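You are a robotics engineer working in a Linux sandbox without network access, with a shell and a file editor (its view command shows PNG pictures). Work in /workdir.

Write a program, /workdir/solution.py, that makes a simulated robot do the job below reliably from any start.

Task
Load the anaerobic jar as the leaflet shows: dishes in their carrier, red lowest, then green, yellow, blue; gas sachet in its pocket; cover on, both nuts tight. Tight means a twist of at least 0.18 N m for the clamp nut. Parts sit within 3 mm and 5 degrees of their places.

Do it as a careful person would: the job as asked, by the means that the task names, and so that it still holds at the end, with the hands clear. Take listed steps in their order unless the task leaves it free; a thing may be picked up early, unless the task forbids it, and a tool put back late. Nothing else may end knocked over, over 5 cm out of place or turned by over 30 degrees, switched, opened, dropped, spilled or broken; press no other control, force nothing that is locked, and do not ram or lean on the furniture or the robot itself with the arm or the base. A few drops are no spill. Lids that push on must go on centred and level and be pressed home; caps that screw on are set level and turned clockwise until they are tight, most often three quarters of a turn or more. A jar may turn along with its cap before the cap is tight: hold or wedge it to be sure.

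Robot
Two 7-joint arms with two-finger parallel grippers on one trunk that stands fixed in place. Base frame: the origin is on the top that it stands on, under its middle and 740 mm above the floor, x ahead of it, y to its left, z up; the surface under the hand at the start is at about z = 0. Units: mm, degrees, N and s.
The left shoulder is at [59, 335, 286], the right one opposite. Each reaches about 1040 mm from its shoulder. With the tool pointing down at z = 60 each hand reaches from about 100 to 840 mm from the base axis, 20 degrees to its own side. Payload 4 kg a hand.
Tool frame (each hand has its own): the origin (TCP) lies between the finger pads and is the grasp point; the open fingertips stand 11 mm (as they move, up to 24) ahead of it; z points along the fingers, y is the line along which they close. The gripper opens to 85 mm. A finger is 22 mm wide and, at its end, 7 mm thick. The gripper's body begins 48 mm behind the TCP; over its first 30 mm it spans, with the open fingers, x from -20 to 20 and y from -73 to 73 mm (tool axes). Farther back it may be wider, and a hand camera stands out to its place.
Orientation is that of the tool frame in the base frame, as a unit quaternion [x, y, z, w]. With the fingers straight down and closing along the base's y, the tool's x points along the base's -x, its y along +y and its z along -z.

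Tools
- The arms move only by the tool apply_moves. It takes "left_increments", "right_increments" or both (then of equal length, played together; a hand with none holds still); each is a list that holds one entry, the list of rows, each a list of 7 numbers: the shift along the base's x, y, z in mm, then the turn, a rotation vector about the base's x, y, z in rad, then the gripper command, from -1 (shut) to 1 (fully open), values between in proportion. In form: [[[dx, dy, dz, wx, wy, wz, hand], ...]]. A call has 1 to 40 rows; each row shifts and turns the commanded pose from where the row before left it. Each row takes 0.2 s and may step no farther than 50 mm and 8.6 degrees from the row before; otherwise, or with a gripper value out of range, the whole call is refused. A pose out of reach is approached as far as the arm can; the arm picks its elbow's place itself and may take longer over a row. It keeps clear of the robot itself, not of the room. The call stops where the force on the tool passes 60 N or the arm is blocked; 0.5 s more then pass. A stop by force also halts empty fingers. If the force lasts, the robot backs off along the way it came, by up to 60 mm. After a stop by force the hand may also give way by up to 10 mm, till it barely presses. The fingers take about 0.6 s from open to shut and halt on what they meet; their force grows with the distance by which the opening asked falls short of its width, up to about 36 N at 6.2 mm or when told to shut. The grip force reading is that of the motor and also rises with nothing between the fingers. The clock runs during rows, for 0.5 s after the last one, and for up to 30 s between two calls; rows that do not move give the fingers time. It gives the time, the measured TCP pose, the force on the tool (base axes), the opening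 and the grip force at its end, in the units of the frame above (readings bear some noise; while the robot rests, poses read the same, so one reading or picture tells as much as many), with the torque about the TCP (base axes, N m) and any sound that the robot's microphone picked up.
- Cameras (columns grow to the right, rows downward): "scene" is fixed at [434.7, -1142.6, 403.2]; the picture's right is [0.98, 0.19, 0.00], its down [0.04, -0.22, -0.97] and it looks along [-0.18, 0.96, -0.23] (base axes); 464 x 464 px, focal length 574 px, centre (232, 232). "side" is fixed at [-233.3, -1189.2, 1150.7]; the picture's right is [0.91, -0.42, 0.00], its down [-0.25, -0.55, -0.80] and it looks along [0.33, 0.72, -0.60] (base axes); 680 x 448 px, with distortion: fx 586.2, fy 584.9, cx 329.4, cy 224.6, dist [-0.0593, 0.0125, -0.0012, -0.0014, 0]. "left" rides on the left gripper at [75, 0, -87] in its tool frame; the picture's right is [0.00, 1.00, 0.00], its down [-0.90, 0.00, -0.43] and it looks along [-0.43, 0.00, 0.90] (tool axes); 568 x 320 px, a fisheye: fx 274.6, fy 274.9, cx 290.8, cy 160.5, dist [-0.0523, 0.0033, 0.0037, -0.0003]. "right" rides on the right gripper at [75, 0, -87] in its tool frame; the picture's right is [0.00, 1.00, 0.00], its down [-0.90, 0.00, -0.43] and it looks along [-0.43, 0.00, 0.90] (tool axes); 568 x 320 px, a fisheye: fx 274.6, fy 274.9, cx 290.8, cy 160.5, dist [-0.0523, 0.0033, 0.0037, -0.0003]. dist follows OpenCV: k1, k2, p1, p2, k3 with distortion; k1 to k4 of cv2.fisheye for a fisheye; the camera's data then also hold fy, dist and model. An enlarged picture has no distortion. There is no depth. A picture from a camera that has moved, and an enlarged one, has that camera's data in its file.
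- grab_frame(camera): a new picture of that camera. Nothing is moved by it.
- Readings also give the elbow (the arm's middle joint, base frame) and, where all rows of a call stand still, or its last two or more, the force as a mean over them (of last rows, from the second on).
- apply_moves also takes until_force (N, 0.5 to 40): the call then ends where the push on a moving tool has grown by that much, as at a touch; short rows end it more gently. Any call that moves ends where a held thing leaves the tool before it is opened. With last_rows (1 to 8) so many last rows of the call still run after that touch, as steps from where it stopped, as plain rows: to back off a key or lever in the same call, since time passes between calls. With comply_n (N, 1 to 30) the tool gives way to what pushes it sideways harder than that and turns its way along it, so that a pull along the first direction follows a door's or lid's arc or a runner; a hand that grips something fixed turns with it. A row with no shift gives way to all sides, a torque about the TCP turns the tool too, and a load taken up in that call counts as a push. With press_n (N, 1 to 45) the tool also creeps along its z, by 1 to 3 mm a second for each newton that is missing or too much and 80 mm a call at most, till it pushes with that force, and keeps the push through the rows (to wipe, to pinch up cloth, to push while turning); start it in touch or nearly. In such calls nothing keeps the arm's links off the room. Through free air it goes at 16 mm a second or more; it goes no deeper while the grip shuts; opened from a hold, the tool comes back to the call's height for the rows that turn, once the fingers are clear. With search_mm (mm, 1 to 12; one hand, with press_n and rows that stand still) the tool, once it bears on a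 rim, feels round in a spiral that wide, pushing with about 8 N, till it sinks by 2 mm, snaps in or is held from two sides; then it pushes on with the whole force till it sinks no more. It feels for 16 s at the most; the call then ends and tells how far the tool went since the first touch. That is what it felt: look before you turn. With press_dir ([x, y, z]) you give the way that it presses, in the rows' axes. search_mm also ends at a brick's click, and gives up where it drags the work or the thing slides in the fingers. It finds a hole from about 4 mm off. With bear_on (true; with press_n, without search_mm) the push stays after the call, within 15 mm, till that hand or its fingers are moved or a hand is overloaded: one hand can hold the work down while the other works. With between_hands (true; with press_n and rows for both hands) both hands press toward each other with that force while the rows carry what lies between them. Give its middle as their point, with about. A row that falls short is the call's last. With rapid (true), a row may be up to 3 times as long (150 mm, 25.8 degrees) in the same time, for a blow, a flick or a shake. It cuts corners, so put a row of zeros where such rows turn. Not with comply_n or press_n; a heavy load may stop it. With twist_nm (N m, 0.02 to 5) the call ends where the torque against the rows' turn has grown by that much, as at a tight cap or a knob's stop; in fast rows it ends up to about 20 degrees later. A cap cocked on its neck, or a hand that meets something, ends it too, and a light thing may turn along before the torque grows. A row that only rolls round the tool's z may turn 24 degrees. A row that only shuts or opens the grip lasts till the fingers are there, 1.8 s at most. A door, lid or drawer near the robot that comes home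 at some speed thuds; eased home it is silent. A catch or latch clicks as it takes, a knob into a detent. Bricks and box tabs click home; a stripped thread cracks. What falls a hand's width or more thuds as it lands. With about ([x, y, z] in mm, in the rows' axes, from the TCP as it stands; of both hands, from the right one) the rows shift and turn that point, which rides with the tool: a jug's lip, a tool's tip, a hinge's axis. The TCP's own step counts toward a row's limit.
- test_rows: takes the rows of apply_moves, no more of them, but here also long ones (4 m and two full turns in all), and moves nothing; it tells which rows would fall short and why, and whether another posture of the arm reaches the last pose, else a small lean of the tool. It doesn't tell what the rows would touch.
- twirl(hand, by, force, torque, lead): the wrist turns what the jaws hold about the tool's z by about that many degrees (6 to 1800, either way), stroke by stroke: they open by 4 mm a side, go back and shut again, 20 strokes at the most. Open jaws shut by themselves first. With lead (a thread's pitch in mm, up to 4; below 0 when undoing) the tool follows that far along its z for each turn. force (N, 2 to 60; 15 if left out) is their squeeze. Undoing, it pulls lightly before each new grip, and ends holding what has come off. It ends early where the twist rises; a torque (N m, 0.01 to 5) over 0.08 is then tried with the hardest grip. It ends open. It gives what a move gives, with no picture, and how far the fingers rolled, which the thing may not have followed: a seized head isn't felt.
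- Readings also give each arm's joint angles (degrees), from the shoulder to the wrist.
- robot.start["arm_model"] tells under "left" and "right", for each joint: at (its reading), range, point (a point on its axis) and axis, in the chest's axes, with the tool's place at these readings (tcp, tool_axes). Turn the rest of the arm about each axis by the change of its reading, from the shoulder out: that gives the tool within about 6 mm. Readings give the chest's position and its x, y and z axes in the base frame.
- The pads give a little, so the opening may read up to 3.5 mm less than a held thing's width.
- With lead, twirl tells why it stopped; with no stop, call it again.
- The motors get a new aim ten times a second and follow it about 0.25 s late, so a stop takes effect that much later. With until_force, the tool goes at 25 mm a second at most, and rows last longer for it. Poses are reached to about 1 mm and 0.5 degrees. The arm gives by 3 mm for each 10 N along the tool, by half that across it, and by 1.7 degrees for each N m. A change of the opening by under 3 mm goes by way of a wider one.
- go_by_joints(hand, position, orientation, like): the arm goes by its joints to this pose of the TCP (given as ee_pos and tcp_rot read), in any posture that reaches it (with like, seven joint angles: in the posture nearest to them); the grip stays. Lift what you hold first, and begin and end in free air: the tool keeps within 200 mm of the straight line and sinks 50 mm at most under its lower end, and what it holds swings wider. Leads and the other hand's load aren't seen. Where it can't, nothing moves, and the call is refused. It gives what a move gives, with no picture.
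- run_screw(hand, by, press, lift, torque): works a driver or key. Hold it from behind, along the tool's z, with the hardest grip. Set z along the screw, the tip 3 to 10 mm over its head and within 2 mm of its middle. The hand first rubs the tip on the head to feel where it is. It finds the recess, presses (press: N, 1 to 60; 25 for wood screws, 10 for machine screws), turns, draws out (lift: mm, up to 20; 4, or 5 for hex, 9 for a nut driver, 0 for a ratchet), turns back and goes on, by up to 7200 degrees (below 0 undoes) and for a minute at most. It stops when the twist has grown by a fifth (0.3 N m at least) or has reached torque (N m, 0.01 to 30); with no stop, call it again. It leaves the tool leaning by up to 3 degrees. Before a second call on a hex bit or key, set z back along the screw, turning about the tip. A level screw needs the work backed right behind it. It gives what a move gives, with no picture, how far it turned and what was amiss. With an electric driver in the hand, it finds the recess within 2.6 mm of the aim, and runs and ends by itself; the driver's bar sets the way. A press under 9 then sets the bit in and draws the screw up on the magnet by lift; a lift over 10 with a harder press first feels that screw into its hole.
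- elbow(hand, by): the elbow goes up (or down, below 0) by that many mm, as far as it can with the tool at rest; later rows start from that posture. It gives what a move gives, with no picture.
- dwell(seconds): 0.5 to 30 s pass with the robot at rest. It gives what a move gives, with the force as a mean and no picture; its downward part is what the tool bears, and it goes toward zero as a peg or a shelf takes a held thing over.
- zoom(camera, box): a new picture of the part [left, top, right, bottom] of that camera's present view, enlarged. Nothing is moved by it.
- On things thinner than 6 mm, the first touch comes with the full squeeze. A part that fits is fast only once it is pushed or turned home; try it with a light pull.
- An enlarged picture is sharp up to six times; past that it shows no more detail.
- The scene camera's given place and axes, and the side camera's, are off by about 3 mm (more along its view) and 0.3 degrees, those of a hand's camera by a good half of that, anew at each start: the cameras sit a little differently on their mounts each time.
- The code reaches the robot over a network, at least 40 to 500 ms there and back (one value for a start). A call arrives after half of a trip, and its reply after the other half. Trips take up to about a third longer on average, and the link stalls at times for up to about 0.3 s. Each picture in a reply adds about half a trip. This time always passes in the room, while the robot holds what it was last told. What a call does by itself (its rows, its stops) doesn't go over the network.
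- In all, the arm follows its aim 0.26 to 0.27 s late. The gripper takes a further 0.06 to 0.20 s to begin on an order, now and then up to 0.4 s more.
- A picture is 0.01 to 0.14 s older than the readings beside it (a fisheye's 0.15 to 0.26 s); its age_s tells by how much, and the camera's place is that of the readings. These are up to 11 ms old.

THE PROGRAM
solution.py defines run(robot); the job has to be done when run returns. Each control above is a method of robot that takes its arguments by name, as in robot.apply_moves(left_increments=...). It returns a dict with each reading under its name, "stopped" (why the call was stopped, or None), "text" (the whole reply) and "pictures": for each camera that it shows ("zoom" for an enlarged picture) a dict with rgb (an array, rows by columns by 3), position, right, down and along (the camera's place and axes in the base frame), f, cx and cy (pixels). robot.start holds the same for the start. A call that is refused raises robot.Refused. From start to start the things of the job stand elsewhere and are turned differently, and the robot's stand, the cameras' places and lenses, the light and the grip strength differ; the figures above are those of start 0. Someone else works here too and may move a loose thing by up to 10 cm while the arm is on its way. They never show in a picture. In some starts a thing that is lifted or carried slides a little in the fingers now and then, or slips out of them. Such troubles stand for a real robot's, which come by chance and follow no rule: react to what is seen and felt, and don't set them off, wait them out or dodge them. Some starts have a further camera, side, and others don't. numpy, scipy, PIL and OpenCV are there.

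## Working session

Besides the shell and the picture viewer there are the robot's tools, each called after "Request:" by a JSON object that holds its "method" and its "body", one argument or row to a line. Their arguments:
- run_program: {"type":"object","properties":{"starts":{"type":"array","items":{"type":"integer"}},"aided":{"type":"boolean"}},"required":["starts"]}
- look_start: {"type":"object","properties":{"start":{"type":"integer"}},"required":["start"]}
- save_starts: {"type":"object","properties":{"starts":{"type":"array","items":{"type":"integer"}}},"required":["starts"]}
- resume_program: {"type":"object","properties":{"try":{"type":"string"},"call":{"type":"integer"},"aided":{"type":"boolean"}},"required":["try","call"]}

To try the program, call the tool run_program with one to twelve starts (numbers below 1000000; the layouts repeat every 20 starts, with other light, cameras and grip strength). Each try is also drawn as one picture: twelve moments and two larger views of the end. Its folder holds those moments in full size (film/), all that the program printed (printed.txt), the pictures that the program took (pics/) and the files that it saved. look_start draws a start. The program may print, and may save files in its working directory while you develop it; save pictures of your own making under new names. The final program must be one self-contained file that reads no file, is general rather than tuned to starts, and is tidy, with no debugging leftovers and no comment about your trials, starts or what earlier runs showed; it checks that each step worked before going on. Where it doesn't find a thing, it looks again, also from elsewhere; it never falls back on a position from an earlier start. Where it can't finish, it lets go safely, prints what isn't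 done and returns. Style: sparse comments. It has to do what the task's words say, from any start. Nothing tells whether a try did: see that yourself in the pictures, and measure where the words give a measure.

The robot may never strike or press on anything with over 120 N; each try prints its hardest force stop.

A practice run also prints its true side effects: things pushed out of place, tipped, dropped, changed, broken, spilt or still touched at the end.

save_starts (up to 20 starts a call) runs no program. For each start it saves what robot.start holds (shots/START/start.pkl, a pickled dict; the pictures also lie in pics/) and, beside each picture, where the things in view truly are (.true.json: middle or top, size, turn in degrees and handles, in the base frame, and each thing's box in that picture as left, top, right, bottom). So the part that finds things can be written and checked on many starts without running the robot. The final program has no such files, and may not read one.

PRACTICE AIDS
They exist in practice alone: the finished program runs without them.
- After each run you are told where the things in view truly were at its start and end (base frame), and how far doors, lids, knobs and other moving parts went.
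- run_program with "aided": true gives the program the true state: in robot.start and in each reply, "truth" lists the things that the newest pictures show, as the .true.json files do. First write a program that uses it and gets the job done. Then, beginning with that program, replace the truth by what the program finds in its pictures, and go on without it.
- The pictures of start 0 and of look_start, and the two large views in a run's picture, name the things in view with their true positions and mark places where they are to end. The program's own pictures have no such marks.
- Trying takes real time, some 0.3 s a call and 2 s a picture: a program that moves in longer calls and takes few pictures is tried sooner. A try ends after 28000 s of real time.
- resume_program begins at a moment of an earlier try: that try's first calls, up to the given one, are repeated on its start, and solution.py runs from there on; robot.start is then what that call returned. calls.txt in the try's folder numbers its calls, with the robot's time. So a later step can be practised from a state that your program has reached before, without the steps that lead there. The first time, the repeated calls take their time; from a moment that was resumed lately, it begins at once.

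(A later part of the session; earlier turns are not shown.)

```bash
cd /workdir; cat dev/parts/45_survey.py dev/parts/50_plan.py
```

```text
# ---------------------------------------------------------------- the bench from above

SHADES = ("bench", "red", "green", "yellow", "blue", "plain", "dark", "printed")
ROBOT_COLUMNS = [((0, 0), 45), ((60, 332), 55), ((60, -332), 55)]


def shades(view):
    """For each pixel, from 0 to 1, how much it has of each shade; colours are taken against the bench's."""
    logs = np.log(cv2.GaussianBlur(view.rgb, (0, 0), 0.7) + 8)
    pixels = view.project(box_points((120, -400, 0), (520, 450, 0), 15))
    logs -= np.median(view.sample(pixels, logs)[view.sees(pixels)], axis=0)
    warm, cool, light = logs[..., 0] - logs[..., 1], logs[..., 2] - logs[..., 1], logs.mean(-1)
    colours = [ramp(np.hypot(warm, cool), 0.13, 0.08) * ramp(light, -1.1, -0.9),
               ramp(warm, 0.2, 0.4) * ramp(cool, -0.45, -0.3), ramp(warm, 0.05, -0.08) * ramp(cool, -0.12, -0.22),
               ramp(warm, 0.05, 0.15) * ramp(cool, -0.22, -0.4), ramp(cool, 0.05, 0.14)]
    plain = 1 - np.max(colours, axis=0)
    grain = cv2.GaussianBlur(np.abs(light - cv2.GaussianBlur(light, (0, 0), 3)), (0, 0), 6)
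    return np.dstack([*colours, plain, plain * ramp(light, -0.3, -0.6), plain * ramp(grain, 0.02, 0.04)]).astype(np.float32)


class Chart:
    """Wide pictures of the bench, laid over each other at any height."""

    CELL = 3.0

    def __init__(self, views):
        self.layers = [(view, shades(view)) for view in views]
        self.cells = np.stack(np.mgrid[0:720:self.CELL, -540:630:self.CELL, 0:1], -1)[:, :, 0]
        self.levels = {}

    def votes(self, points):
        """How many pictures show each point, and how many of them in each shade."""
        seen, total = 0, 0
        for view, image in self.layers:
            pixels = view.project(points)
            sees = view.sees(pixels)[..., None]
            seen, total = seen + sees, total + sees * view.sample(pixels, image)
        return seen, total

    def ring(self, shade, z, inner, outer):
        """Round every cell, the share of a ring at that height that has the shade."""
        if z not in self.levels:
            seen, total = self.votes(self.cells + [0, 0, z])
            self.levels[z] = total / np.maximum(seen, 1)
        reach = int(outer / self.CELL) + 1
        radius = np.hypot(*np.mgrid[-reach:reach + 1, -reach:reach + 1]) * self.CELL
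        kernel = (radius >= inner) & (radius <= outer)
        return cv2.filter2D(self.levels[z][..., SHADES.index(shade)], -1, kernel / kernel.sum())

    def candidates(self, signs, lift=0.0):
        """Scores and places where the rings have the shares that the signs ask for, the best first."""
        score = np.prod([0.02 + ramp(self.ring(shade, z + lift, inner, outer), none, full)
                         for shade, z, inner, outer, none, full in signs], axis=0)
        smooth = ndimage.gaussian_filter(score, 1.0)
        peaks = (smooth == ndimage.maximum_filter(smooth, 11)) & (score > 0.04)
        found = [(float(value), place(*cell)) for value, cell in zip(score[peaks], self.cells[peaks])]
        found = [entry for entry in found if all(apart(entry[1], place(*at)) > radius + 12 for at, radius in ROBOT_COLUMNS)]
        return sorted(found, key=lambda entry: -entry[0])

    def surroundings(self, parts):
        """Points on whatever else stands on the bench, as high as the pictures leave room for."""
        cells = self.cells[::3, ::3]
        heights = np.arange(0.0, 331, 15)
        seen, total = self.votes(cells[:, :, None] + heights[:, None] * [0, 0, 1])
        solid = np.cumprod(total[..., SHADES.index("bench")] < np.maximum(0.8, 0.3 * seen[..., 0]), axis=2)
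        for part in parts:
            solid[np.linalg.norm(cells[..., :2] - part.pose[:2, 3], axis=-1) < part.kind.radius + 12] = 0
        solid[~ndimage.binary_opening(solid[..., 0], np.ones((2, 2)))] = 0
        patches = ndimage.label(solid[..., 0])[0]
        widths = 3 * self.CELL * np.sqrt(np.bincount(patches.ravel()))
        top = np.minimum(15.0 * solid.sum(2), 2.5 * widths[patches])

        # A leaflet leans back from its lower edge.
        printed = total[:, :, 1, SHADES.index("printed")] / np.maximum(seen[:, :, 1, 0], 1) > 0.3
        wide = ndimage.uniform_filter(1.0 * (printed & (top > 0)), 9) > 0.62
        paper = ndimage.binary_dilation(wide, np.ones((3, 3)), iterations=9, mask=top > 0)
        inward = cells[:, :, None, :2] - unit(cells[:, :, None, :2]) * np.arange(0, 200, 9)[:, None]
        index = np.rint((inward - cells[0, 0, :2]) / (3 * self.CELL)).astype(int)
        depth = 9.0 * np.cumprod(top[index[..., 0], index[..., 1]] > 0, axis=2).sum(2)
        top = np.where(paper, np.minimum(top, 1.75 * depth), top)
        self.top, self.paper = top, paper  #dev

        lowest = ndimage.minimum_filter(top, 3)
        i, j, k = np.nonzero((heights <= top[..., None]) & (heights > lowest[..., None] - 15) & (top[..., None] > 0))
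        return np.vstack([cells[i, j] + heights[k, None] * [0, 0, 1], *[drum(radius, 330, at) for at, radius in ROBOT_COLUMNS]])
# ---------------------------------------------------------------- planning

CRUISE = 150.0


class Scene:
    """What stands where, and which poses of the hands keep clear of it."""

    def __init__(self, arms):
        self.arms = arms
        self.jar, self.carrier = Part("jar", JAR), Part("carrier", CARRIER)
        self.sachet, self.stand = Part("sachet", SACHET, FLAT_SACHET), Part("sachet stand", STAND)
        self.cover = Part("cover", COVER)
        self.dishes = [Part(f"{colour} dish", *dish_kinds(colour)) for colour in TINTS]
        self.nuts = [Part(name, NUT, NUT_ON_SIDE, NUT_ON_HEAD) for name in ("first nut", "second nut")]
        self.parts = [self.jar, self.cover, *self.dishes, *self.nuts, self.carrier, self.stand, self.sachet]
        self.sachet.holder, self.sachet.offset, self.sachet.lost = self.stand, place(z=SACHET_FOOT), False
        self.surroundings = np.zeros((0, 3))
        heights = [TRAY + DISH_HEIGHT * k for k in range(len(self.dishes))]
        upright = [grip for grip in NUT.grips if grip.pitch == 0]
        self.berths = {berth.part: berth for berth in (
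            *[Berth(dish, self.carrier, [place(z=z)], DISH_GRIPS[:2], 65 - z, 5) for dish, z in zip(self.dishes, heights)],
            Berth(self.carrier, self.jar, [place(0, SEAT_Y, JAR_FLOOR)], CARRIER.grips[:10], 7, 6),
            Berth(self.sachet, self.jar, [place(0, POCKET_Y, JAR_FLOOR)], SACHET.grips, 53, 8),
            Berth(self.cover, self.jar, [place(z=RIM)], COVER.grips, STUD_TOP - RIM, 12),
            *[Berth(nut, self.jar, [place(x, 0, NUT_SEAT) for x, _ in STUDS], upright, STUD_TOP - NUT_SEAT, 3)
              for nut in self.nuts])}

    def free_seats(self, part):
        berth = self.berths[part]
        taken = [nut.offset for nut in self.nuts if nut.seated and nut is not part]
        return [seat for seat in berth.seats if all(apart(seat, offset) > 20 for offset in taken)]

    def goals(self, part):
        return [self.berths[part].receiver.pose @ seat for seat in self.free_seats(part)]

    def perches(self, part):
        """The holders and seats that the part may have fallen into."""
        if not part.handled:
            return []
        seats = [(self.berths[part].receiver, raised(seat, 5 * (part in self.nuts))) for seat in self.free_seats(part)]
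        return seats + [(self.stand, place(z=SACHET_FOOT))] * (part is self.sachet)

    def riders(self, part):
        return [other for other in self.parts if other.holder is part]

    def placed(self):
        """The parts that stand somewhere known and are in no hand."""
        return [part for part in self.parts if part.root().holder is None and part.root().offset is not None]

    def note_place(self, part, pose):
        if part.holder in (self.stand, self.carrier) and (part.holder.lost or part is self.sachet):
            part.holder.seen_at(place(*pose[:2, 3], part.holder.pose[2, 3], yaw_of(pose)))
        part.seen_at(pose)

    def signs(self, part):
        """The ways that the part may look from afar with what lies on it, and how far that is raised."""
        if part is self.stand:
            return [(STAND.signs + SACHET.signs[:len(self.riders(part))], 0.0)]
        tops = [other for other in self.riders(part) if other is self.cover or other in self.dishes]
        return [(tops[-1].kind.signs, tops[-1].offset[2, 3])] if tops else [(kind.signs, 0.0) for kind in part.guises]

    def held_by(self, arm):
        return next((part for part in self.parts if part.holder is arm), None)

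    def shape(self, part):
        """The edges that the part shows as things stand."""
        if part is self.carrier and self.riders(part):
            top = self.riders(part)[-1]

            def edges(eye):
                own = past_stack(carrier_edges(eye), top.offset[2, 3] + 12, eye)
                return np.vstack([own, moved_edges(top.kind.edges, top.offset, eye)]) if top.seated else own
            return edges
        if part is self.jar and self.cover.holder is part:
            nuts = [nut for nut in self.nuts if nut.seated]
            ears = [x for x, _ in STUDS if all(nut.offset[0, 3] * x < 0 for nut in nuts)]

            def edges(eye):
                cover = moved_edges(functools.partial(cover_edges, ears=ears), place(z=RIM), eye)
                return np.vstack([cover, *[moved_edges(nut_edges, nut.offset, eye)[::3] for nut in nuts]])
            return edges
        if part is self.sachet and isinstance(part.holder, Part):
            return functools.partial(sachet_edges, lowest=30 if part.holder is self.stand else 60)
        return part.kind.edges

    def obstacles(self, arm=None, without=None, close=None):
        """Points, each with the margin to keep from it; the hand may come right up to the part called close."""
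        groups = [(self.surroundings, 12.0)]
        for part in self.placed():
            if not (without and part.rides_on(without)):
                groups.append((carry(part.pose, part.kind.solid), 1.0 if close and part.rides_on(close) else 6.0))
        for other in self.arms:
            if arm and other is not arm:
                groups.append((carry(other.rest, np.vstack([box_points(*box, 30) for box in hand_boxes(60)])), 35.0))
        return np.vstack([np.column_stack([points, np.full(len(points), margin)]) for points, margin in groups])


def room_round(boxes, pose, obstacles):
    local = (obstacles[:, :3] - pose[:3, 3]) @ pose[:3, :3]
    near = np.hypot(local[:, 0], local[:, 1]) < 165
    low, high = np.array(boxes).transpose(1, 0, 2)[:, :, None]
    outside = np.maximum(low - local[near], local[near] - high)
    distance = np.linalg.norm(np.maximum(outside, 0), axis=2) + np.minimum(outside.max(2), 0)
    return float(np.min(distance - obstacles[near, 3], initial=25.0))


def clearance(pose, opening, obstacles, load=None):
    """The least room round the hand and its load, beyond the margins."""
    room = room_round(hand_boxes(opening), pose, obstacles)
    if load:
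        room = min(room, room_round([(load.kind.solid.min(0), load.kind.solid.max(0))], pose @ load.offset, obstacles))
    return room


def rate(arm, pose, opening, obstacles, load=None):
    """How good a working pose is, up to 1; at 0 or below it cannot be used."""
    reach = min(arm.reach(pose), arm.reach(at_height(pose, max(pose[2, 3], CRUISE + 30))))
    if reach <= 0:
        return -1.0
    room = clearance(pose, opening, obstacles, load)
    return 0.2 + 0.65 * reach + 0.15 * ramp(room, 0, 15) if room > 0 else -1.0


def is_barred(arm, pose, barred):
    return any(arm is other and apart(pose, bad) < 15 and np.linalg.norm(turn_between(pose, bad)) < 10 for other, bad in barred)


def last_stroke(middle):
    """The first, middle and last pose that a tightening stroke may take."""
    return [middle @ place(yaw=way * (LAST_STROKE / 2 + 5)) for way in (-1, 0, 1)]


def pair_hands(scene, nut, barred):
    """The arm that turns the nut and its pose mid-stroke; the arm that holds the cover down and its pose."""
    obstacles, cover = scene.obstacles(close=scene.jar), scene.cover.pose
    spots = [spot for spot in arc(50, COVER_PLATE, spacing=26)[:, :3] if apart(cover @ place(*spot), nut.pose) > 95]
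    presses = [cover @ Grip(spot, yaw, pitch, 0).pose for spot in spots for yaw in range(0, 360, 30) for pitch in (-20, -35)]
    grips = [tool(*nut.pose[:2, 3], NUT_SEAT + NUT_GRIP, yaw) for yaw in range(0, 360, 30)]
    best, score = None, 0.0
    for arm, helper in itertools.permutations(scene.arms):
        holds = [(rate(helper, raised(press, 3), 0, obstacles), press, cKDTree(helper.skeleton(press)))
                 for press in presses if not is_barred(helper, press, barred)]
        for grip in (grip for grip in grips if not is_barred(arm, grip, barred)):
            stroke = last_stroke(grip)
            ease = min(rate(arm, pose, NUT_OPENING, obstacles) for pose in stroke)
            body = np.vstack([arm.skeleton(pose) for pose in stroke])
            for hold, press, other in (entry for entry in holds if min(ease, entry[0]) > 0):
                gap = ramp(other.query(body)[0].min(), 135, 190)
                worth = min(ease, hold, gap) + 0.1 * (ease + hold + gap)
                if worth > score and gap > 0:
                    best, score = (arm, grip, helper, press), worth
                    pair_hands.info = np.round([ease, hold, gap], 2)  #dev
    if best is None:
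        raise Cramped(f"the hands have no room to tighten the {nut.name}")
    note("pair_hands", pair_hands.info)  #dev
    return best


class Move:
    def __init__(self, score, arm=None, grip=None, source=None, goal=None):
        self.score, self.arm, self.grip, self.source, self.goal = score, arm, grip, source, goal


class Planner:
    """Chooses the arm and the grip for a move, and a stop on the bench where no single grip does it."""

    def __init__(self, scene, part, receiver=None, barred=()):
        self.scene, self.part, self.barred = scene, part, barred
        self.loose = {arm: scene.obstacles(arm, part, part.holder) for arm in scene.arms}
        self.tight = {arm: scene.obstacles(arm, part, receiver) for arm in scene.arms}
        self.known = {}

    def rated(self, arm, pose, opening, obstacles):
        if is_barred(arm, pose, self.barred):
            return -1.0
        key = (arm.side, opening, obstacles is self.loose, *np.round(pose[:3].ravel(), 2))
            poise = arm.poise(pose) if is_steep(pose) else 1.0
            self.known[key] = min(rate(arm, pose, opening, obstacles[arm]), 0.4 + 0.6 * poise) if poise else -1.0

    def takes(self, source, grips):
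        for arm, grip, twin in itertools.product(self.scene.arms, grips, self.part.twins(source)):
            score = self.rated(arm, twin @ grip.pose, grip.width + 18, self.loose)
            if score > 0:
                yield Move(score, arm, grip, twin)

    def ends(self, goals, grips):
        """The arms and grips that can set the part down, each with the goal that suits it best."""
        options = [max((Move(self.rated(arm, goal @ grip.pose, grip.width + 6, self.tight), arm, grip, goal=goal)
                        for goal in goals), key=lambda move: move.score, default=Move(-1.0))
                   for arm in self.scene.arms for grip in grips]
        return [option for option in options if option.score > 0]

    def direct(self, source, ends):
        moves = [Move(-1.0)]
        for end, twin in itertools.product(ends, self.part.twins(source)):
            score = self.rated(end.arm, twin @ end.grip.pose, end.grip.width + 18, self.loose)
            if score > 0:
                worth = min(score, end.score) + 0.1 * (score + end.score - 2) - end.grip.cost
                moves.append(Move(worth, end.arm, end.grip, twin, end.goal))
        return max(moves, key=lambda move: move.score)

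    def free_spots(self):
        """Poses on the bench with room round them, the handiest first."""
        obstacles = self.scene.obstacles(without=self.part)
        spots = box_points((160, -300, 0), (560, 400, 0), 20)[:, :2]
        room = cKDTree(obstacles[:, :2]).query(spots)[0] - self.part.kind.radius
        worth = np.minimum(room, 70) - np.linalg.norm(spots - self.part.pose[:2, 3], axis=1) / 15
        chosen = []
        for k in np.argsort(-worth):
            if room[k] > 25 and all(np.linalg.norm(spots[k] - other) > 55 for other in chosen):
                chosen.append(spots[k])
        return [place(x, y, 0, yaw) for x, y in chosen for yaw in range(0, 360, 30)]

    def by_way_of(self, onward, takes=None):
        """The best move to a free spot, given how well things go on from there."""
        source = self.part.pose
        if takes is None:
            takes = sorted(self.takes(source, self.part.kind.grips), key=lambda move: move.grip.cost - move.score)
        takes = [move for arm in self.scene.arms for move in [take for take in takes if take.arm is arm][:4]]
        best = Move(-1.0)
        for count, spot in enumerate(self.free_spots()):
            if count >= 200 and best.score > 0.45:
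                break
            ahead = onward(spot)
            for take in takes if ahead > best.score else ():
                there = self.rated(take.arm, spot @ take.grip.pose, take.grip.width + 10, self.loose)
                first = min(take.score, there) - take.grip.cost
                score = min(first, ahead) + 0.1 * (first + ahead - 2) - apart(spot, source) / 4000
                if min(there, ahead) > 0 and score > best.score:
                    best = Move(score, take.arm, take.grip, take.source, spot)
        return best
```

```bash
cd /workdir; cat dev/parts/60_hands.py
```

```text
# ---------------------------------------------------------------- moving and looking

class Hands:
    """Takes the arms about the bench and finds the parts with their cameras."""

    def __init__(self, robot):
        self.link = Link(robot)
        self.arms = [Arm(self.link, side) for side in ("left", "right")]
        self.scene = Scene(self.arms)
        self.barred = []
        self.surveys, self.charted = 0, False

    def hang(self, arm, pose):
        """How far the hand or its load comes below the TCP."""
        load = self.scene.held_by(arm)
        points = [[0, 0, tip_ahead(0)], *(carry(load.offset, load.kind.solid) if load else [])]
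        return -np.min(np.array(points) @ pose[2, :3])

    def above(self, arm, pose, level=CRUISE):
        return at_height(pose, max(pose[2, 3], level + self.hang(arm, pose)))

    def level_at(self, arm, pose):
        """The pose, but leaning as the hand now does if it has a load to keep level."""
        if not self.scene.held_by(arm):
            return pose
        return place(*pose[:3, 3], yaw_of(pose) - yaw_of(arm.pose)) @ place(*-arm.pose[:3, 3]) @ arm.pose

    def route(self, arm, goal):
        obstacles, load = self.scene.obstacles(), self.scene.held_by(arm)
        detours = [[], [arm.drawn_in(arm.pose), arm.drawn_in(goal)],
                   [self.level_at(arm, tool(370, 220 * arm.outward, 0, 180))]]
        cruise = max([CRUISE, *(part.pose[2, 3] + part.kind.height + 12 for part in self.scene.placed())])
        for level, stops in itertools.product(cruise + np.array([0, 70, 140]), detours):
            marks = [self.above(arm, pose, level) for pose in (arm.pose, *stops, goal)]
            way = [pose for start, end in zip(marks, marks[1:]) for pose in arm.sweep(start, end)]
            room = [clearance(pose, arm.opening, obstacles, load) for pose in way]
            free = min(room) > min(0, room[0] - 1, room[-1] - 1) and (stops is detours[-1] or all(map(arm.leeway, way)))
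            if free and arm.can_follow([*way, goal]):
                return [*way, goal]
        self.barred.append((arm, goal))
        raise Trouble(f"the {arm.side} hand has no way there")

    def write_off(self, part):
        """Takes the part for fallen; it is looked for again."""
        part.offset, part.holder = place(*part.pose[:2, 3], 0, yaw_of(part.pose)), None
        part.lost = part.handled = True
        for thing in (part, *self.scene.riders(part)):
            thing.seated = False

    def check_load(self, arm):
        load = self.scene.held_by(arm)
        if load and arm.opening < load.grip.width - 6:
            self.write_off(load)
            raise Trouble(f"the {load.name} slipped out of the fingers")

    def go(self, arm, poses, **options):
        stopped = arm.follow(poses, **options)
        self.check_load(arm)
        if stopped:
            raise Trouble(f"the {arm.side} arm was stopped: {stopped}")

    def glide(self, arm, goal):
        way = self.route(arm, goal)
        legs = np.array_split(way, len(way) // (6 if any(map(is_steep, way)) else 13) + 1)
        for leg in legs:
            arm.raise_elbow(70)
            self.go(arm, list(leg), pause=2 * (leg is legs[-1]))

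    def rest(self, arm):
        if np.linalg.norm(arm.pose[:3, 3] - arm.rest[:3, 3]) > 20:
            self.glide(arm, self.level_at(arm, arm.rest))

    def travel(self, arm, goal):
        for other in self.arms:
            if other is not arm:
                self.rest(other)
        self.glide(arm, goal)
        note(arm.side, "at", arm.pose, "elbow off", np.round(arm.reading("elbow") - arm.posture(goal)[0]), "y", arm.reading("elbow")[1], "roll", round(arm.roll(goal)))  #dev
        if np.linalg.norm(arm.pose[:3, 3] - goal[:3, 3]) > 8 or np.linalg.norm(turn_between(arm.pose, goal)) > 4:
            self.barred.append((arm, goal))
            raise Trouble(f"the {arm.side} arm fell short")

    def viewpoint(self, arm, part, attitude, angle):
        """The pose with this attitude from which the camera has the part at that angle from the tool's axis."""
        middle = carry(part.pose, [0, 0, part.kind.height / 2])
        load, level = self.scene.held_by(arm), max(CRUISE, part.pose[2, 3] + part.kind.height + 15)
        if part is self.scene.jar and self.scene.cover.holder is part:
            middle, level = middle + [0, 0, 55], 275
        elif part.kind is STUD:
            level = 172
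        elif part.kind.radius > 60 and not load:
            level += 45
        pose = self.above(arm, at_height(attitude, 0), level)
        eye, ray = carry(pose, CAMERA_AT), pose[:3, :3] @ [-np.sin(np.radians(angle)), 0, np.cos(np.radians(angle))]
        return place(*(middle - eye - ray * (middle[2] - eye[2]) / ray[2])) @ pose

    def viewpoints(self, part, arms, liked=None):
        """Arms and poses for a look at the part, the handiest first."""
        found = []
        for arm in arms:
            load, start = self.scene.held_by(arm), arm.pose if liked is None else liked
            attitude = start if load else tool(0, 0, 0, yaw_of(start))
            angles = (20, 8, 32) if not load else {COVER: (0,), NUT: (4, 12)}.get(load.kind, (6, 12))
            obstacles = self.scene.obstacles(arm)
            for yaw, angle in itertools.product(range(-180, 180, 30), angles):
                pose = self.viewpoint(arm, part, place(yaw=yaw) @ attitude, angle)
                score = rate(arm, pose, arm.opening, obstacles, load)
                if score > 0 and not is_barred(arm, pose, self.barred):
                    effort = abs(yaw) / 700 + abs(angle - angles[0]) / 150 + apart(pose, arm.pose) / 3000
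                    found.append((score - effort - 0.1 * (apart(arm.pose, arm.rest) < 20), arm, pose))
        return [(arm, pose) for _, arm, pose in sorted(found, key=lambda entry: -entry[0])]

    def picture(self, arm, box=None, subject=None):
        if box is None:
            picture = self.link.call("grab_frame", camera=arm.side)["pictures"][arm.side]
        else:
            picture = self.link.call("zoom", camera=arm.side, box=box)["pictures"]["zoom"]
        view = View(picture, arm.mount, arm.pose, arm.opening)
        view.index = self.link.shots  #dev
        load = self.scene.held_by(arm)
        if load and load is not subject:
            view.hide(carry(load.pose, load.kind.solid))
        return view

    def close_up(self, arm, part, margin):
        solids = [drum(kind.radius, kind.height) for kind in part.guises] if len(part.guises) > 1 else [part.kind.solid]
        points = carry(part.pose, np.vstack(solids))
        pixels = arm.first_view.project(carry(arm.first_view.tool @ inverse(arm.pose), points))
        size = np.array(arm.first_view.rgb.shape[1::-1])
        spare = margin * arm.first_view.focal[0] / np.linalg.norm(points.mean(0) - carry(arm.pose, CAMERA_AT))
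        half = np.minimum(max(48, np.ptp(pixels, axis=0).max() / 2 + spare), size / 2)
        centre = np.clip((pixels.min(0) + pixels.max(0)) / 2, half, size - half)
        return self.picture(arm, [int(v) for v in (*(centre - half), *(centre + half))], part)

    def match(self, view, part, spread, turned, free=FLAT):
        """Looks for the part in the view near where it should be, and notes its place and how it lies."""
        fits = [(part.pose, 0.0, part.kind)]
        for kind in part.guises:
            edges, most = self.scene.shape(part) if kind is part.kind else kind.edges, min(turned, kind.period / 2)
            yaws = np.arange(-most, most + 0.1, 5 if kind.radius < 60 else 3)
            for start in (part.pose, *search(view, edges, part.pose, spread, yaws, min(2.0, kind.radius / 6))):
                with contextlib.suppress(Trouble):
                    fits.append((*fit([view], edges, start, free, FINE if kind is STUD else COARSE), kind))
        pose, share, kind = max(fits, key=lambda entry: entry[1] * (abs(entry[0][2, 3] - part.pose[2, 3]) < 9))
        note("match", part.name, "pic", view.index, pose, "share", share, [round(f[1], 2) for f in fits[1:]], part.kinds.index(kind), "was", part.pose)  #dev
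        keep(view, part, pose, share)  #dev
        if share < (0.7 if part in self.scene.dishes else 0.55):
            return False
        if kind is FLAT_SACHET and part.lost:
            pose = min(pose, pose @ place(yaw=180), key=lambda way: view.sample(view.project(carry(way, SACHET_TITLE))).mean())
        part.kind = kind
        self.scene.note_place(part, pose)
        x, y, _ = np.abs(carry(inverse(pose), view.camera[:3, 3]))
        edge_on = kind is SACHET and y < 0.6 * (x - 15)
        return not edge_on

    def look_for(self, part, arms=None, liked=None, spread=14, turned=180, free=FLAT, sides=3):
        """Goes to look at the part, from other sides too if need be; returns the view that showed it, if any."""
        tried = []
        for arm, pose in self.viewpoints(part, arms or self.arms, liked):
            if len(tried) < sides and all(abs(wrap(yaw_of(pose) - yaw)) > 50 for yaw in tried):
                tried.append(yaw_of(pose))
                self.travel(arm, pose)
                view = self.close_up(arm, part, spread)
                if self.match(view, part, spread, turned, free):
                    return view
        return None

    def find(self, part, *args, **options):
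        view, root = self.look_for(part, *args, **options), part.root()
        if view:
            return view
        if part in self.scene.berths and root not in (part, self.scene.stand) and self.look_for(root, spread=8, turned=6):
            self.write_off(part)
        else:
            root.lost = True
        raise Trouble(f"the {part.name} is not where it was expected")

    def calibrate(self, arm):
        """Finds how the camera sits on the hand from views of the jar at different wrist angles."""
        jar, views = self.scene.jar, []
        options = [pose for _, pose in self.viewpoints(jar, [arm])]
        chosen = options[:1]
        while options and len(chosen) < 3:
            chosen.append(max(options, key=lambda pose: min(100, *(abs(wrap(yaw_of(pose) - yaw_of(other))) for other in chosen))))
        chosen.sort(key=arm.roll, reverse=bool(arm.roll(arm.pose) > 0))
        for pose in chosen:
            self.travel(arm, pose)
            view, before = self.close_up(arm, jar, 12), jar.pose
            if self.match(view, jar, 14, 9, LEVEL):
                jar.offset[2, 3] = 0.0
                views = [*views, view] if apart(before, jar.pose) < 8 else [view]
        jar.lost = len(views) < 2
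        if jar.lost:
            raise Trouble("the jar is not where it was expected")
        pose, share = fit(views, JAR.edges, jar.pose, ranges=(4, 3, 2, 1.5, 0.8, 0.6), mounts=True)
        note("calibrated", arm.side, arm.mount, pose, share)  #dev
        if share < 0.5:
            arm.mount[:] = 0.0
            raise Trouble(f"the views of the {arm.side} camera do not agree")
        jar.seen_at(pose)
        arm.calibrated = True

    def survey(self):
        """Wide pictures of the whole bench, from other places each time."""
        views, shifted = [], (0, 30, -25)[self.surveys % 3]
        self.surveys += 1
        for arm in sorted(self.arms, key=lambda arm: -apart(arm.pose, arm.rest)):
            if not self.scene.held_by(arm):
                arm.ask_opening(FULL_OPENING)
            for x, y, yaw in ((290, 330, 90), (380, 350, 180), (400, 120, 180), (400, 190, -90)):
                self.travel(arm, self.level_at(arm, tool(x + shifted, y * arm.outward, 400, yaw * arm.outward)))
                views.append(self.picture(arm))
        return Chart(views)

    def guesses(self, chart, part):
        """Places on the bench where the part may stand, the likeliest first."""
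        last = part.offset
        others = [other for other in self.scene.placed() if other.holder is None and other is not part and not other.lost]
        found = [(score * (1.0 if last is None or apart(last, pose) < 160 else 0.5), pose)
                 for signs in self.scene.signs(part) for score, pose in chart.candidates(*signs)
                 if all(apart(pose, other.pose) > 0.7 * other.kind.radius + 8 for other in others)]
        note("guesses", part.name, [(round(s, 2), p[:2, 3].tolist()) for s, p in sorted(found, key=lambda e: -e[0])[:5]])  #dev
        places = []
        for _, pose in sorted(found, key=lambda entry: -entry[0]):
            if all(apart(pose, other) > 8 for other in places):
                places.append(pose)
        return places[:2 + len(part.guises)]

    def on_cover(self, chart, nut):
        """Places on the closed jar where a fallen nut may lie."""
        jar = self.scene.jar
        if nut not in self.scene.nuts or not self.scene.cover.seated:
            return []
        spots = [raised(pose, NUT_SEAT) for _, pose in chart.candidates(NUT.signs[:1], NUT_SEAT)]
        return [(jar, inverse(jar.pose) @ spot) for spot in spots if apart(spot, jar.pose) < 95
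                and all(apart(spot, other.pose) > 15 for other in self.scene.nuts if other is not nut)][:2]

    def take_stock(self):
        """Looks for fallen parts in their seats, then for whatever is still missing all over the bench."""
        scene = self.scene
        for part in (part for part in scene.parts if part.lost):
            self.confirm(part, [(holder, seat) for holder, seat in scene.perches(part) if apart(holder.pose @ seat, part.pose) < 25])
        if not self.charted or any(part.lost for part in scene.parts):
            self.search_bench()
        missing = [part.name for part in scene.parts if part.lost]
        if scene.stand.lost and scene.stand.offset is not None and all(arm.calibrated for arm in self.arms):
            scene.stand.lost = False
            self.write_off(scene.sachet)
        if missing:
            raise Trouble(f"not found: {', '.join(missing)}")

    def search_bench(self):
        scene, chart, options = self.scene, self.survey(), {}
        for part in (part for part in scene.parts if part.holder is None):
            places = self.guesses(chart, part)
            if part is scene.stand and not scene.riders(part):
                part.offset = next((pose for pose in places if 15 < apart(pose, part.pose) < 130), part.offset)
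            elif part.lost or not any(apart(pose, part.pose) < 12 for pose in places):
                options[part] = [(None, pose) for pose in (*places, part.offset) if pose is not None], part.offset
                part.offset, part.lost = next(iter(places), part.offset), False
        scene.surroundings = chart.surroundings(scene.placed())
        for part in options:
            part.lost = True
        while options:
            active = max(self.arms, key=lambda arm: apart(arm.pose, arm.rest))
            part = min(options, key=lambda part: 0 if part is scene.jar or part.offset is None else apart(part.offset, active.pose))
            places, part.offset = options.pop(part)
            self.confirm(part, self.on_cover(chart, part) + places + scene.perches(part))
        scene.surroundings, self.charted = chart.surroundings(scene.placed()), True

    def confirm(self, part, places):
        """Looks for a lost part at each holder and offset until it is found."""
        scene, last = self.scene, part.offset
        arms = [arm for arm in self.arms if not scene.held_by(arm)]
        lead = part if part is scene.jar else [part, *scene.riders(part)][-1]
        for part.holder, part.offset in places:
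            free = FLAT if all(arm.calibrated for arm in arms) and part.holder is None else LEVEL
            try:
                if not self.look_for(lead, arms, free=free):
                    continue
                if lead in scene.dishes and lead is not part and not self.look_for(part, arms, spread=4, turned=60):
                    continue
            except Trouble:
                continue
            for thing in (part, *scene.riders(scene.stand)):
                thing.offset[2, 3] = {None: 0.0, scene.stand: SACHET_FOOT}.get(thing.holder, thing.offset[2, 3])
            part.lost = any(other is not part and other.holder is part.holder and not other.lost
                            and np.linalg.norm((other.pose - part.pose)[:3, 3]) < 12 for other in scene.placed())
            if not part.lost:
                return
        part.holder, part.offset = None, last
```

```bash
cd /workdir; cat dev/parts/70_job.py
```

```text
# ---------------------------------------------------------------- the job

PITCH, TIGHT, HOLD_DOWN = 1.0, 0.3, 15.0
MOST_TROUBLES, MOST_REPEATS = 20, 5


class Job(Hands):
    def __init__(self, robot):
        super().__init__(robot)
        self.loose_nuts = list(self.scene.nuts)
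        self.current = None

    # Taking up and setting down

    def close_on(self, move, part):
        """Brings the open fingers round the part, checking its place on the way, and shuts them."""
        arm, grip, self.current = move.arm, move.grip, part
        self.scene.note_place(part, move.source)
        arm.ask_opening(grip.width + (18 if part.holder is None else 12))
        self.travel(arm, raised(move.source @ grip.pose, 45))
        if not self.match(self.close_up(arm, part, 12), part, 13, 5, FLAT if part.holder in (None, self.scene.stand) else LEVEL):
            self.find(part, [arm], spread=25, turned=30, sides=2)
            self.travel(arm, raised(part.pose @ grip.pose, 45))
            self.match(self.close_up(arm, part, 6), part, 6, 5)
        if apart(part.pose, move.source) > 8:
            raise Trouble(f"the {part.name} has been moved")
        pose = part.pose @ grip.pose
        self.go(arm, [raised(pose, 25)], step=12)
        try:
            self.go(arm, [raised(pose, 5)], step=5, until_force=4)
            self.go(arm, [pose], step=2, until_force=4)
            note("grip at", arm.pose, "err", arm.pose[:3, 3] - pose[:3, 3], turn_between(arm.pose, pose))  #dev
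            arm.set_opening(0)
            note("closed", arm.opening, arm.reading("ft_force"), arm.reading("grasp_force"), arm.pose)  #dev
            if not grip.width - 5 < arm.opening < grip.width + 3:
                arm.set_opening(grip.width + 12)
                raise Trouble(f"the fingers did not close on the {part.name}")
        except Trouble:
            part.root().lost = True
            if part.failures:
                self.barred.append((arm, pose))
            raise
        part.grip = grip

    def pick(self, move, part):
        self.close_on(move, part)
        part.pass_to(move.arm)
        part.offset[1, 3] = inverse(move.grip.pose)[1, 3]
        part.seated, part.handled = False, True
        self.go(move.arm, [raised(move.arm.pose, 12)], step=6)

    def measure_hold(self, arm, part):
        """Notes how the part lies in the fingers; returns whether the picture showed it."""
        view = self.close_up(arm, part, 8)
        edges = functools.partial(moved_edges, self.scene.shape(part), part.offset)
        starts = [shift([x, 0, z, 0, lean, 0]) for x, z, lean in
                  ((0, 0, 0), (0, 5, 0), (4, 2, 0), (-4, 2, 0), (0, 2, 7), (0, 2, -7), (0, 10, 0), (0, 2, 15), (0, 2, -15))]
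        best, share = arm.pose, 0.0
        for start in starts:
            pose, found = fit([view], edges, arm.pose @ start, FREE, (4.0, 3.0, 1.5, 0.8, 0.6),
                              stiffness=np.array([0.2, 0.2, 0.2, 3.0, 0.3, 0.3]))
            if found > share + 0.03:
                best, share = pose, found
            if share > 0.85:
                break
        keep(view, part, best @ part.offset, share)  #dev
        change = inverse(arm.pose) @ best  #dev
        note("in hand", part.name, "pic", view.index, "moved", change[:3, 3], turn_between(np.eye(4), change), "share", share)  #dev
        if share > 0.6:
            part.seen_at(best @ part.offset)
        return share > 0.6

    def lower(self, arm, part, goal, mouth, push):
        """Lets the held part down until it bears; returns its height over the goal, or None if nothing bore it."""
        pose = goal @ inverse(part.offset)
        stages = [(mouth + 8, 5, 3), (mouth + 2.5, 2, 3), (max(mouth - 6, 3), 1.5, push), (4, 4, push), (-6, 1, 3)]
        for height, step, force in stages:
            if height < arm.pose[2, 3] - pose[2, 3] - 1:
                stopped = arm.follow([raised(pose, height)], step=step, until_force=force)
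                self.check_load(arm)
                if height == mouth + 2.5 and not stopped and part.kind in (COVER, NUT):
                    arm.settle(raised(pose, height))
                note("  lower", height, "off", arm.pose[:3, 3] - pose[:3, 3], turn_between(arm.pose, pose), arm.reading("ft_force"), arm.opening)  #dev
                if stopped:
                    return arm.pose[2, 3] - pose[2, 3]
        return None

    def let_go(self, arm, part, holder):
        arm.set_opening(part.grip.width + 9)
        part.pass_to(holder)
        self.go(arm, [raised(arm.pose, 20)], step=8, until_force=6)

    def set_down(self, arm, part, spot):
        self.travel(arm, raised(spot @ inverse(part.offset), 40))
        self.measure_hold(arm, part)
        left = self.lower(arm, part, spot, 0, 3)
        early = left is not None and left > 5
        if early and part.failures < 4:
            part.failures += 2
            self.barred.append((arm, spot @ part.grip.pose))
            raise Trouble(f"something is in the way of the {part.name}")
        self.let_go(arm, part, None)
        part.offset, part.lost = spot, early

    def put_aside(self, arm, part):
        """Sets the held part back on the bench."""
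        move = Planner(self.scene, part, None, self.barred).by_way_of(lambda spot: 1.0, [Move(1.0, arm, part.grip)])
        if not move.arm:
            raise Cramped(f"there is no room for the {part.name}")
        self.set_down(arm, part, move.goal)

    def shift_part(self, move, part):
        self.pick(move, part)
        self.set_down(move.arm, part, move.goal)

    # Placing

    def clear_carrier(self, berth):
        """Moves the carrier to where the hands can load it and lift it, if they cannot where it stands."""
        carrier = self.scene.carrier
        planner = Planner(self.scene, carrier, self.scene.jar, self.barred)

        def loadable(spot):
            return max(planner.rated(arm, spot @ berth.seats[0] @ grip.pose, grip.width + 6, planner.loose)
                       for arm in self.arms for grip in berth.grips)

        if loadable(carrier.pose) < 0.45:
            ends = planner.ends(self.scene.goals(carrier), self.scene.berths[carrier].grips)
            move = planner.by_way_of(lambda spot: min(loadable(spot), max(0.3, planner.direct(spot, ends).score)))
            note("carrier first", loadable(carrier.pose), move.score, move.goal)  #dev
            if move.arm and loadable(move.goal) > loadable(carrier.pose) + 0.1:
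                self.shift_part(move, carrier)

    def bring(self, part, receiver, goals, grips):
        """Picks the part up in one of the grips that suits a goal, after moving it on the bench if none does."""
        for least in (0.0 if part.kind is SACHET else 0.4, 0.2, -2.0):
            planner = Planner(self.scene, part, receiver, self.barred)
            ends = planner.ends(goals, grips)
            move = planner.direct(part.pose, ends)
            note("plan", part.name, move.score, move.arm and (move.arm.side, move.grip.pitch))  #dev
            if move.score < least:
                detour = planner.by_way_of(lambda spot: planner.direct(spot, ends).score)
                note("detour", detour.score, detour.arm and (detour.arm.side, detour.grip.pitch), detour.goal)  #dev
                if detour.arm and detour.score > move.score:
                    self.shift_part(detour, part)
                    continue
            if move.arm:
                self.pick(move, part)
                return move
        raise Cramped(f"no grip takes the {part.name} to its place")

    def tip_up(self, part):
        """Turns a fallen part a quarter turn towards upright, and sets it down again."""
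        fallen = part.kind
        spots = Planner(self.scene, part).free_spots()[:240]
        move = self.bring(part, None, [spot @ inverse(fallen.quarter) for spot in spots], fallen.tipping)
        part.kind, part.offset = fallen.righted, part.offset @ fallen.quarter
        part.grip = move.grip.moved(inverse(fallen.quarter))
        self.set_down(move.arm, part, move.goal @ fallen.quarter)
        self.find(part, turned=30 if isinstance(part.kind, Fallen) else 180)

    def unload(self, dish):
        """Lifts the top dish out of the carrier, past its handle, and sets it on the bench."""
        carrier, berth = self.scene.carrier, self.scene.berths[dish]
        if not self.match(self.find(carrier, spread=8, turned=15), dish, 5, 180):
            self.find(dish, spread=6)
        planner = Planner(self.scene, dish, carrier, self.barred)
        takes = list(planner.takes(dish.pose, [grip.moved(place(yaw=-yaw_of(dish.offset))) for grip in berth.grips]))
        ends = planner.ends(self.scene.goals(dish), berth.grips)
        move = planner.by_way_of(lambda spot: max(0.3, planner.direct(spot, ends).score), takes)
        if not move.arm:
            raise Cramped(f"no grip takes the {dish.name} out of the carrier")
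        self.pick(move, dish)
        out = at_height(dish.pose, 76) @ inverse(dish.offset)
        self.go(move.arm, [out, place(*carrier.pose[:3, 1] * -7) @ out], step=5)
        self.set_down(move.arm, dish, move.goal)

    def aim(self, arm, berth):
        """Measures the receiver; returns the seat, turned the way that suits the hand, and its pose."""
        part, receiver = berth.part, berth.receiver
        obstacles = self.scene.obstacles(arm, part, receiver)

        def ease(seat):
            pose = receiver.pose @ seat @ inverse(part.offset)
            return sum(max(0, rate(arm, pose, arm.opening + 6, obstacles - [0, 0, 0, slack])) for slack in (0, 1.5, 3))

        seat = max((twin for seat in self.scene.free_seats(part) for twin in part.twins(seat)), key=ease)
        note("aim", part.name, seat, np.array([ease(twin) for twin in part.twins(seat)][:2]))  #dev
        self.find(receiver, [arm], receiver.pose @ seat @ inverse(part.offset), 12, 10)
        if ease(seat) <= 0:
            part.failures += 2
            raise Trouble(f"this grip does not take the {part.name} to its place")
        return seat, receiver.pose @ seat

    def hover(self, arm, part, pose):
        """Brings the held part to the pose and makes up for how it lies in the fingers."""
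        self.travel(arm, pose @ inverse(part.offset))
        if not self.measure_hold(arm, part) and not part.failures:
            raise Trouble(f"the {part.name} has shifted in the fingers")
        self.go(arm, [pose @ inverse(part.offset)], step=5)

    def insert(self, arm, berth):
        part, receiver = berth.part, berth.receiver
        seat, goal = self.aim(arm, berth)
        if receiver is self.scene.carrier:
            aside = goal @ place(0, -7)
            self.hover(arm, part, at_height(aside, 114))
            self.go(arm, [at_height(aside, 76) @ inverse(part.offset)], step=5, until_force=3)
        else:
            self.hover(arm, part, at_height(goal, CRUISE))
        left = self.lower(arm, part, goal, berth.mouth, berth.push)
        note("left", part.name, left)  #dev
        if left is None or left > 3.5:
            raise Trouble(f"the {part.name} did not come to its seat")
        self.let_go(arm, part, receiver)
        part.offset = seat
        self.go(arm, [self.above(arm, arm.pose)], pause=2)

    def inspect(self, arm, berth):
        """Checks by a picture that the part sits on a seat, with any dishes still right in it."""
        part, receiver, stack = berth.part, berth.receiver, self.scene.riders(berth.part)
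        view, turned = self.close_up(arm, receiver, 6), 180 if part in self.scene.dishes else 10
        if not (self.match(view, receiver, 4, 3) and self.match(view, part, 4, turned)):
            view = self.find(receiver, spread=8, turned=6)
            if not (self.match(view, part, 6, turned) or self.look_for(part, spread=6)):
                self.write_off(part)
                raise Trouble(f"the {part.name} is not to be seen in its place")
        part.seated = berth.is_met() and all(self.scene.berths[dish].is_met() for dish in stack[-1:] if self.match(view, dish, 4, 30))
        if not part.seated:
            for dish in stack:
                dish.seated = False
            raise Trouble(f"the {part.name} does not sit right")

    # Nuts

    def stroke(self, arm, axis):
        """The yaw at which a clockwise stroke round the axis begins, and the stroke's length."""
        middle = tool(*axis, NUT_SEAT + NUT_GRIP, -arm.roll(tool(*axis, NUT_SEAT + NUT_GRIP, 0)))
        obstacles = self.scene.obstacles(arm, self.scene.jar)
        rolls = np.arange(120, -121, -30)
        free = [rate(arm, middle @ place(yaw=-roll), NUT_OPENING, obstacles) > 0 for roll in rolls]
        runs = [[roll for roll, _ in run] for good, run in itertools.groupby(zip(rolls, free), lambda pair: pair[1]) if good]
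        run = max(runs, key=len, default=[])
        if len(run) < 3:
            raise Cramped("the hand has no room to turn the nut")
        return yaw_of(middle) + run[0], float(run[0] - run[-1])

    def start_nut(self, arm, berth):
        """Sets the held nut on its stud and turns it until the thread holds it."""
        nut = berth.part
        stud = Part("stud", STUD)
        stud.holder, stud.offset = berth.receiver, self.aim(arm, berth)[0]
        self.find(stud, [arm], spread=2.5, turned=0, free=FLAT[:2], sides=2)
        goal = stud.pose
        yaw, length = self.stroke(arm, goal[:2, 3])
        goal = goal @ place(yaw=yaw - yaw_of(goal @ inverse(nut.offset)))
        self.hover(arm, nut, raised(goal, 32))
        left = self.lower(arm, nut, goal, berth.mouth, berth.push)
        note("left", nut.name, left)  #dev
        if left is None or not 4 < left < berth.mouth - 0.4:
            raise Trouble(f"the {nut.name} did not find its stud")
        poses = [raised(goal, left - 1.5 * share) @ place(yaw=-length * share) @ inverse(nut.offset)
                 for share in np.linspace(0, 1, int(length / 8) + 1)[1:]]
        arm.follow(poses, twist_nm=0.12)
        note("first stroke", nut.pose, arm.reading("ft_force"), arm.reading("wrist_torque"))  #dev
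        self.check_load(arm)
        self.let_go(arm, nut, berth.receiver)
        nut.seated, nut.failures = True, 0

    def look_at_nut(self, arm, nut):
        """Looks at a nut on its stud from just above; returns how far over its seat it is."""
        self.go(arm, [at_height(arm.pose, nut.pose[2, 3] + 65)], pause=2)
        if not self.match(self.close_up(arm, nut, 6), nut, 5, 15, LEVEL):
            if not self.look_for(nut, [arm], spread=6, free=LEVEL):
                self.find(self.scene.jar, spread=8, turned=6)
                self.write_off(nut)
                raise Trouble(f"the {nut.name} is not to be seen on its stud")
        return nut.pose[2, 3] - NUT_SEAT

    def regrip(self, arm, nut, yaw):
        """Rolls the open hand back to this yaw and shuts it on the nut."""
        pose = tool(*nut.pose[:2, 3], max(nut.pose[2, 3], NUT_SEAT) + NUT_GRIP, yaw)
        arm.ask_opening(NUT_OPENING)
        arm.spin(arm.roll(arm.pose) - arm.roll(pose), 23.5)
        arm.raise_elbow(130)
        self.go(arm, [pose], step=5, until_force=5)
        arm.set_opening(0)
        self.check_grip(arm, nut)

    def check_grip(self, arm, nut):
        if not 22 < arm.opening < 29:
            arm.set_opening(NUT_OPENING)
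            raise Trouble(f"the fingers are not on the {nut.name}")

    def screw(self, arm, nut, by, step, limit):
        """Turns the gripped nut on; returns how far it went and whether the twist stopped it."""
        before = arm.roll(arm.pose)
        stopped = arm.spin(by, step, PITCH * by / 360, twist_nm=limit)
        turned = before - arm.roll(arm.pose)
        nut.seen_at(place(*nut.pose[:2, 3], nut.pose[2, 3] - PITCH * turned / 360, yaw_of(arm.pose) - 15))
        note("screw", round(nut.pose[2, 3] - NUT_SEAT, 1), "turned", round(turned), arm.pose, arm.opening, arm.reading("ft_force"), arm.reading("wrist_torque"))  #dev
        self.check_grip(arm, nut)
        return turned, bool(stopped)

    def run_down(self, arm, nut):
        """Spins a started nut down until it meets the cover."""
        first, length = self.stroke(arm, nut.pose[:2, 3])
        stalls = 0
        while stalls < 3 and nut.pose[2, 3] > NUT_SEAT - 0.8:
            close = nut.pose[2, 3] < NUT_SEAT + 1.8
            self.regrip(arm, nut, first)
            _, stopped = self.screw(arm, nut, length, 12 if close else 23.5, 0.1)
            stalls += 3 if close and (stopped or arm.twist > 0.13) else stopped
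            arm.set_opening(NUT_OPENING)
        nut.offset[2, 3] = max(nut.offset[2, 3], NUT_SEAT)
        self.go(arm, [raised(arm.pose, 25)], step=8)

    def hold_down(self, arm, pose):
        """Presses the shut fingers on the cover, so that the jar cannot turn along with a nut."""
        arm.ask_opening(0)
        self.glide(arm, raised(pose, 12))
        arm.follow([raised(pose, -4)], step=3, until_force=3)
        arm.play(arm.still(6), press_n=HOLD_DOWN, press_dir=[0, 0, -1], bear_on=True)
        note("hold", arm.pose, arm.pose[:3, 3] - pose[:3, 3], arm.reading("ft_force"))  #dev
        if arm.reading("ft_force")[2] < HOLD_DOWN / 2 or abs(arm.pose[2, 3] - pose[2, 3]) > 6:
            self.barred.append((arm, pose))
            raise Trouble("the hand does not bear on the cover")

    def tighten(self, arm, nut, first):
        """Turns the nut on by small steps until it bears the twist at rest."""
        total, most, limit = 0.0, 0.0, 600.0
        while total < limit and most < TIGHT:
            self.regrip(arm, nut, first)
            end = total + LAST_STROKE
            while total < min(end, limit) and most < TIGHT:
                by = 4.0 if most > 0.1 or total < 10 else 8.0
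                self.screw(arm, nut, by, 3.5, 1.0)
                total, most = total + by, max(most, arm.twist)
                limit = min(limit, total + 120) if most > 0.15 else limit
            arm.set_opening(NUT_OPENING)
        if most < 0.8 * TIGHT:
            raise Trouble(f"the {nut.name} does not get tight")

    def finish_nut(self, nut):
        """Tightens the nut while the other hand holds the jar."""
        self.find(self.scene.jar, spread=20, turned=15)
        arm, grip, helper, press = pair_hands(self.scene, nut, self.barred)
        note("pair", arm.side, grip, press)  #dev
        arm.ask_opening(NUT_OPENING)
        self.travel(arm, at_height(grip, nut.pose[2, 3] + 65))
        if self.look_at_nut(arm, nut) > 2.2 and nut.failures < 2:
            nut.failures += 1
            return self.run_down(arm, nut)
        self.hold_down(helper, press)
        if not arm.can_follow(last_stroke(grip)):
            self.barred.append((arm, grip))
            raise Trouble("the hands are in each other's way")
        self.tighten(arm, nut, yaw_of(last_stroke(grip)[0]))
        self.go(helper, [raised(helper.pose, 20)], step=8)
        self.rest(helper)
        height = self.look_at_nut(arm, nut)
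        note("tight", nut.name, "height", height)  #dev
        if height > 2.5:
            raise Trouble(f"the {nut.name} binds above its seat")
        self.loose_nuts.remove(nut)

    # The whole

    def advance(self):
        """Does the next thing that is left; returns False when nothing is."""
        scene = self.scene
        berth = next((berth for berth in scene.berths.values() if not berth.part.seated), None)
        nut = next((nut for nut in self.loose_nuts if nut.seated), None)
        held = next((part for part in scene.parts if part.holder in self.arms), None)
        self.current = held or (berth.part if berth else nut)
        if not self.charted or any(part.lost for part in scene.parts):
            self.take_stock()
        elif not all(arm.calibrated for arm in self.arms):
            self.calibrate(max((arm for arm in self.arms if not arm.calibrated), key=lambda arm: apart(arm.pose, arm.rest)))
        elif held and held is berth.part and held.grip in berth.grips:
            self.deliver(held.holder, berth)
        elif held:
            self.put_aside(held.holder, held)
        elif berth:
            self.fetch(berth)
        elif nut:
            self.finish_nut(nut)
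        else:
            return False
        return True

    def fetch(self, berth):
        """Takes the part in hand, or first does what that waits for."""
        part, scene = berth.part, self.scene
        stack = scene.riders(scene.carrier) if berth.receiver is scene.carrier else []
        if berth.receiver is scene.carrier:
            self.clear_carrier(berth)
        if stack and not stack[-1].seated:
            self.unload(stack[-1])
        elif isinstance(part.kind, Fallen):
            self.tip_up(part)
        elif part.kind is NUT and part.holder is scene.jar and np.linalg.norm(berth.miss()[:2, 3]) < 3:
            part.seated = True
        else:
            self.bring(part, berth.receiver, scene.goals(part), berth.grips)

    def deliver(self, arm, berth):
        if berth.part.kind is NUT:
            self.start_nut(arm, berth)
            self.look_at_nut(arm, berth.part)
            self.run_down(arm, berth.part)
        else:
            self.insert(arm, berth)
            self.inspect(arm, berth)

    def recover(self):
        """Lifts the hands clear, and sets down a part that has failed too often in its grip."""
        for arm in self.arms:
            part = self.scene.held_by(arm)
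            if self.above(arm, arm.pose)[2, 3] > arm.pose[2, 3] + 1:
                self.go(arm, [self.above(arm, arm.pose)], step=5, until_force=15)
            if part and part.failures >= 3:
                self.put_aside(arm, part)
                part.failures = 1

    def begin(self):
        for arm in self.arms:
            arm.follow([at_height(arm.pose, arm.rest[2, 3])])
        for arm in self.arms:
            try:
                arm.unwind()
            except Trouble:
                self.rest(arm)
            note("unwound", arm.pose, arm.reading("joint angles"))  #dev

    def end(self):
        for arm in self.arms:
            for _ in range(3):
                try:
                    self.recover()
                    if self.scene.held_by(arm):
                        self.put_aside(arm, self.scene.held_by(arm))
                    self.rest(arm)
                    break
                except Trouble as trouble:
                    print(f"While clearing away: {trouble}.")

    def work(self):
        troubles, steps = [], [self.begin]
        while len(troubles) < MOST_TROUBLES:
            try:
                if steps:
                    steps.pop()()
                if not self.advance():
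                    break
            except Trouble as trouble:
                print(f"Trying again: {trouble}.")
                troubles, steps = [*troubles, str(trouble)], [self.recover]
                if self.current:
                    self.current.failures += 1
                if isinstance(trouble, Cramped):
                    self.barred.clear()
                if isinstance(trouble, Cramped) or troubles[-3:].count(str(trouble)) == 3:
                    self.charted = False
                if troubles[-MOST_REPEATS:].count(str(trouble)) == MOST_REPEATS:
                    break
        self.end()
        return ([f"the {berth.part.name} is not in its place" for berth in self.scene.berths.values() if not berth.part.seated]
                + [f"the {nut.name} is not tight" for nut in self.loose_nuts])


def run(robot):
    undone = Job(robot).work()
    print(f"Not done: {'; '.join(undone)}." if undone else "The jar is loaded and closed.")
```

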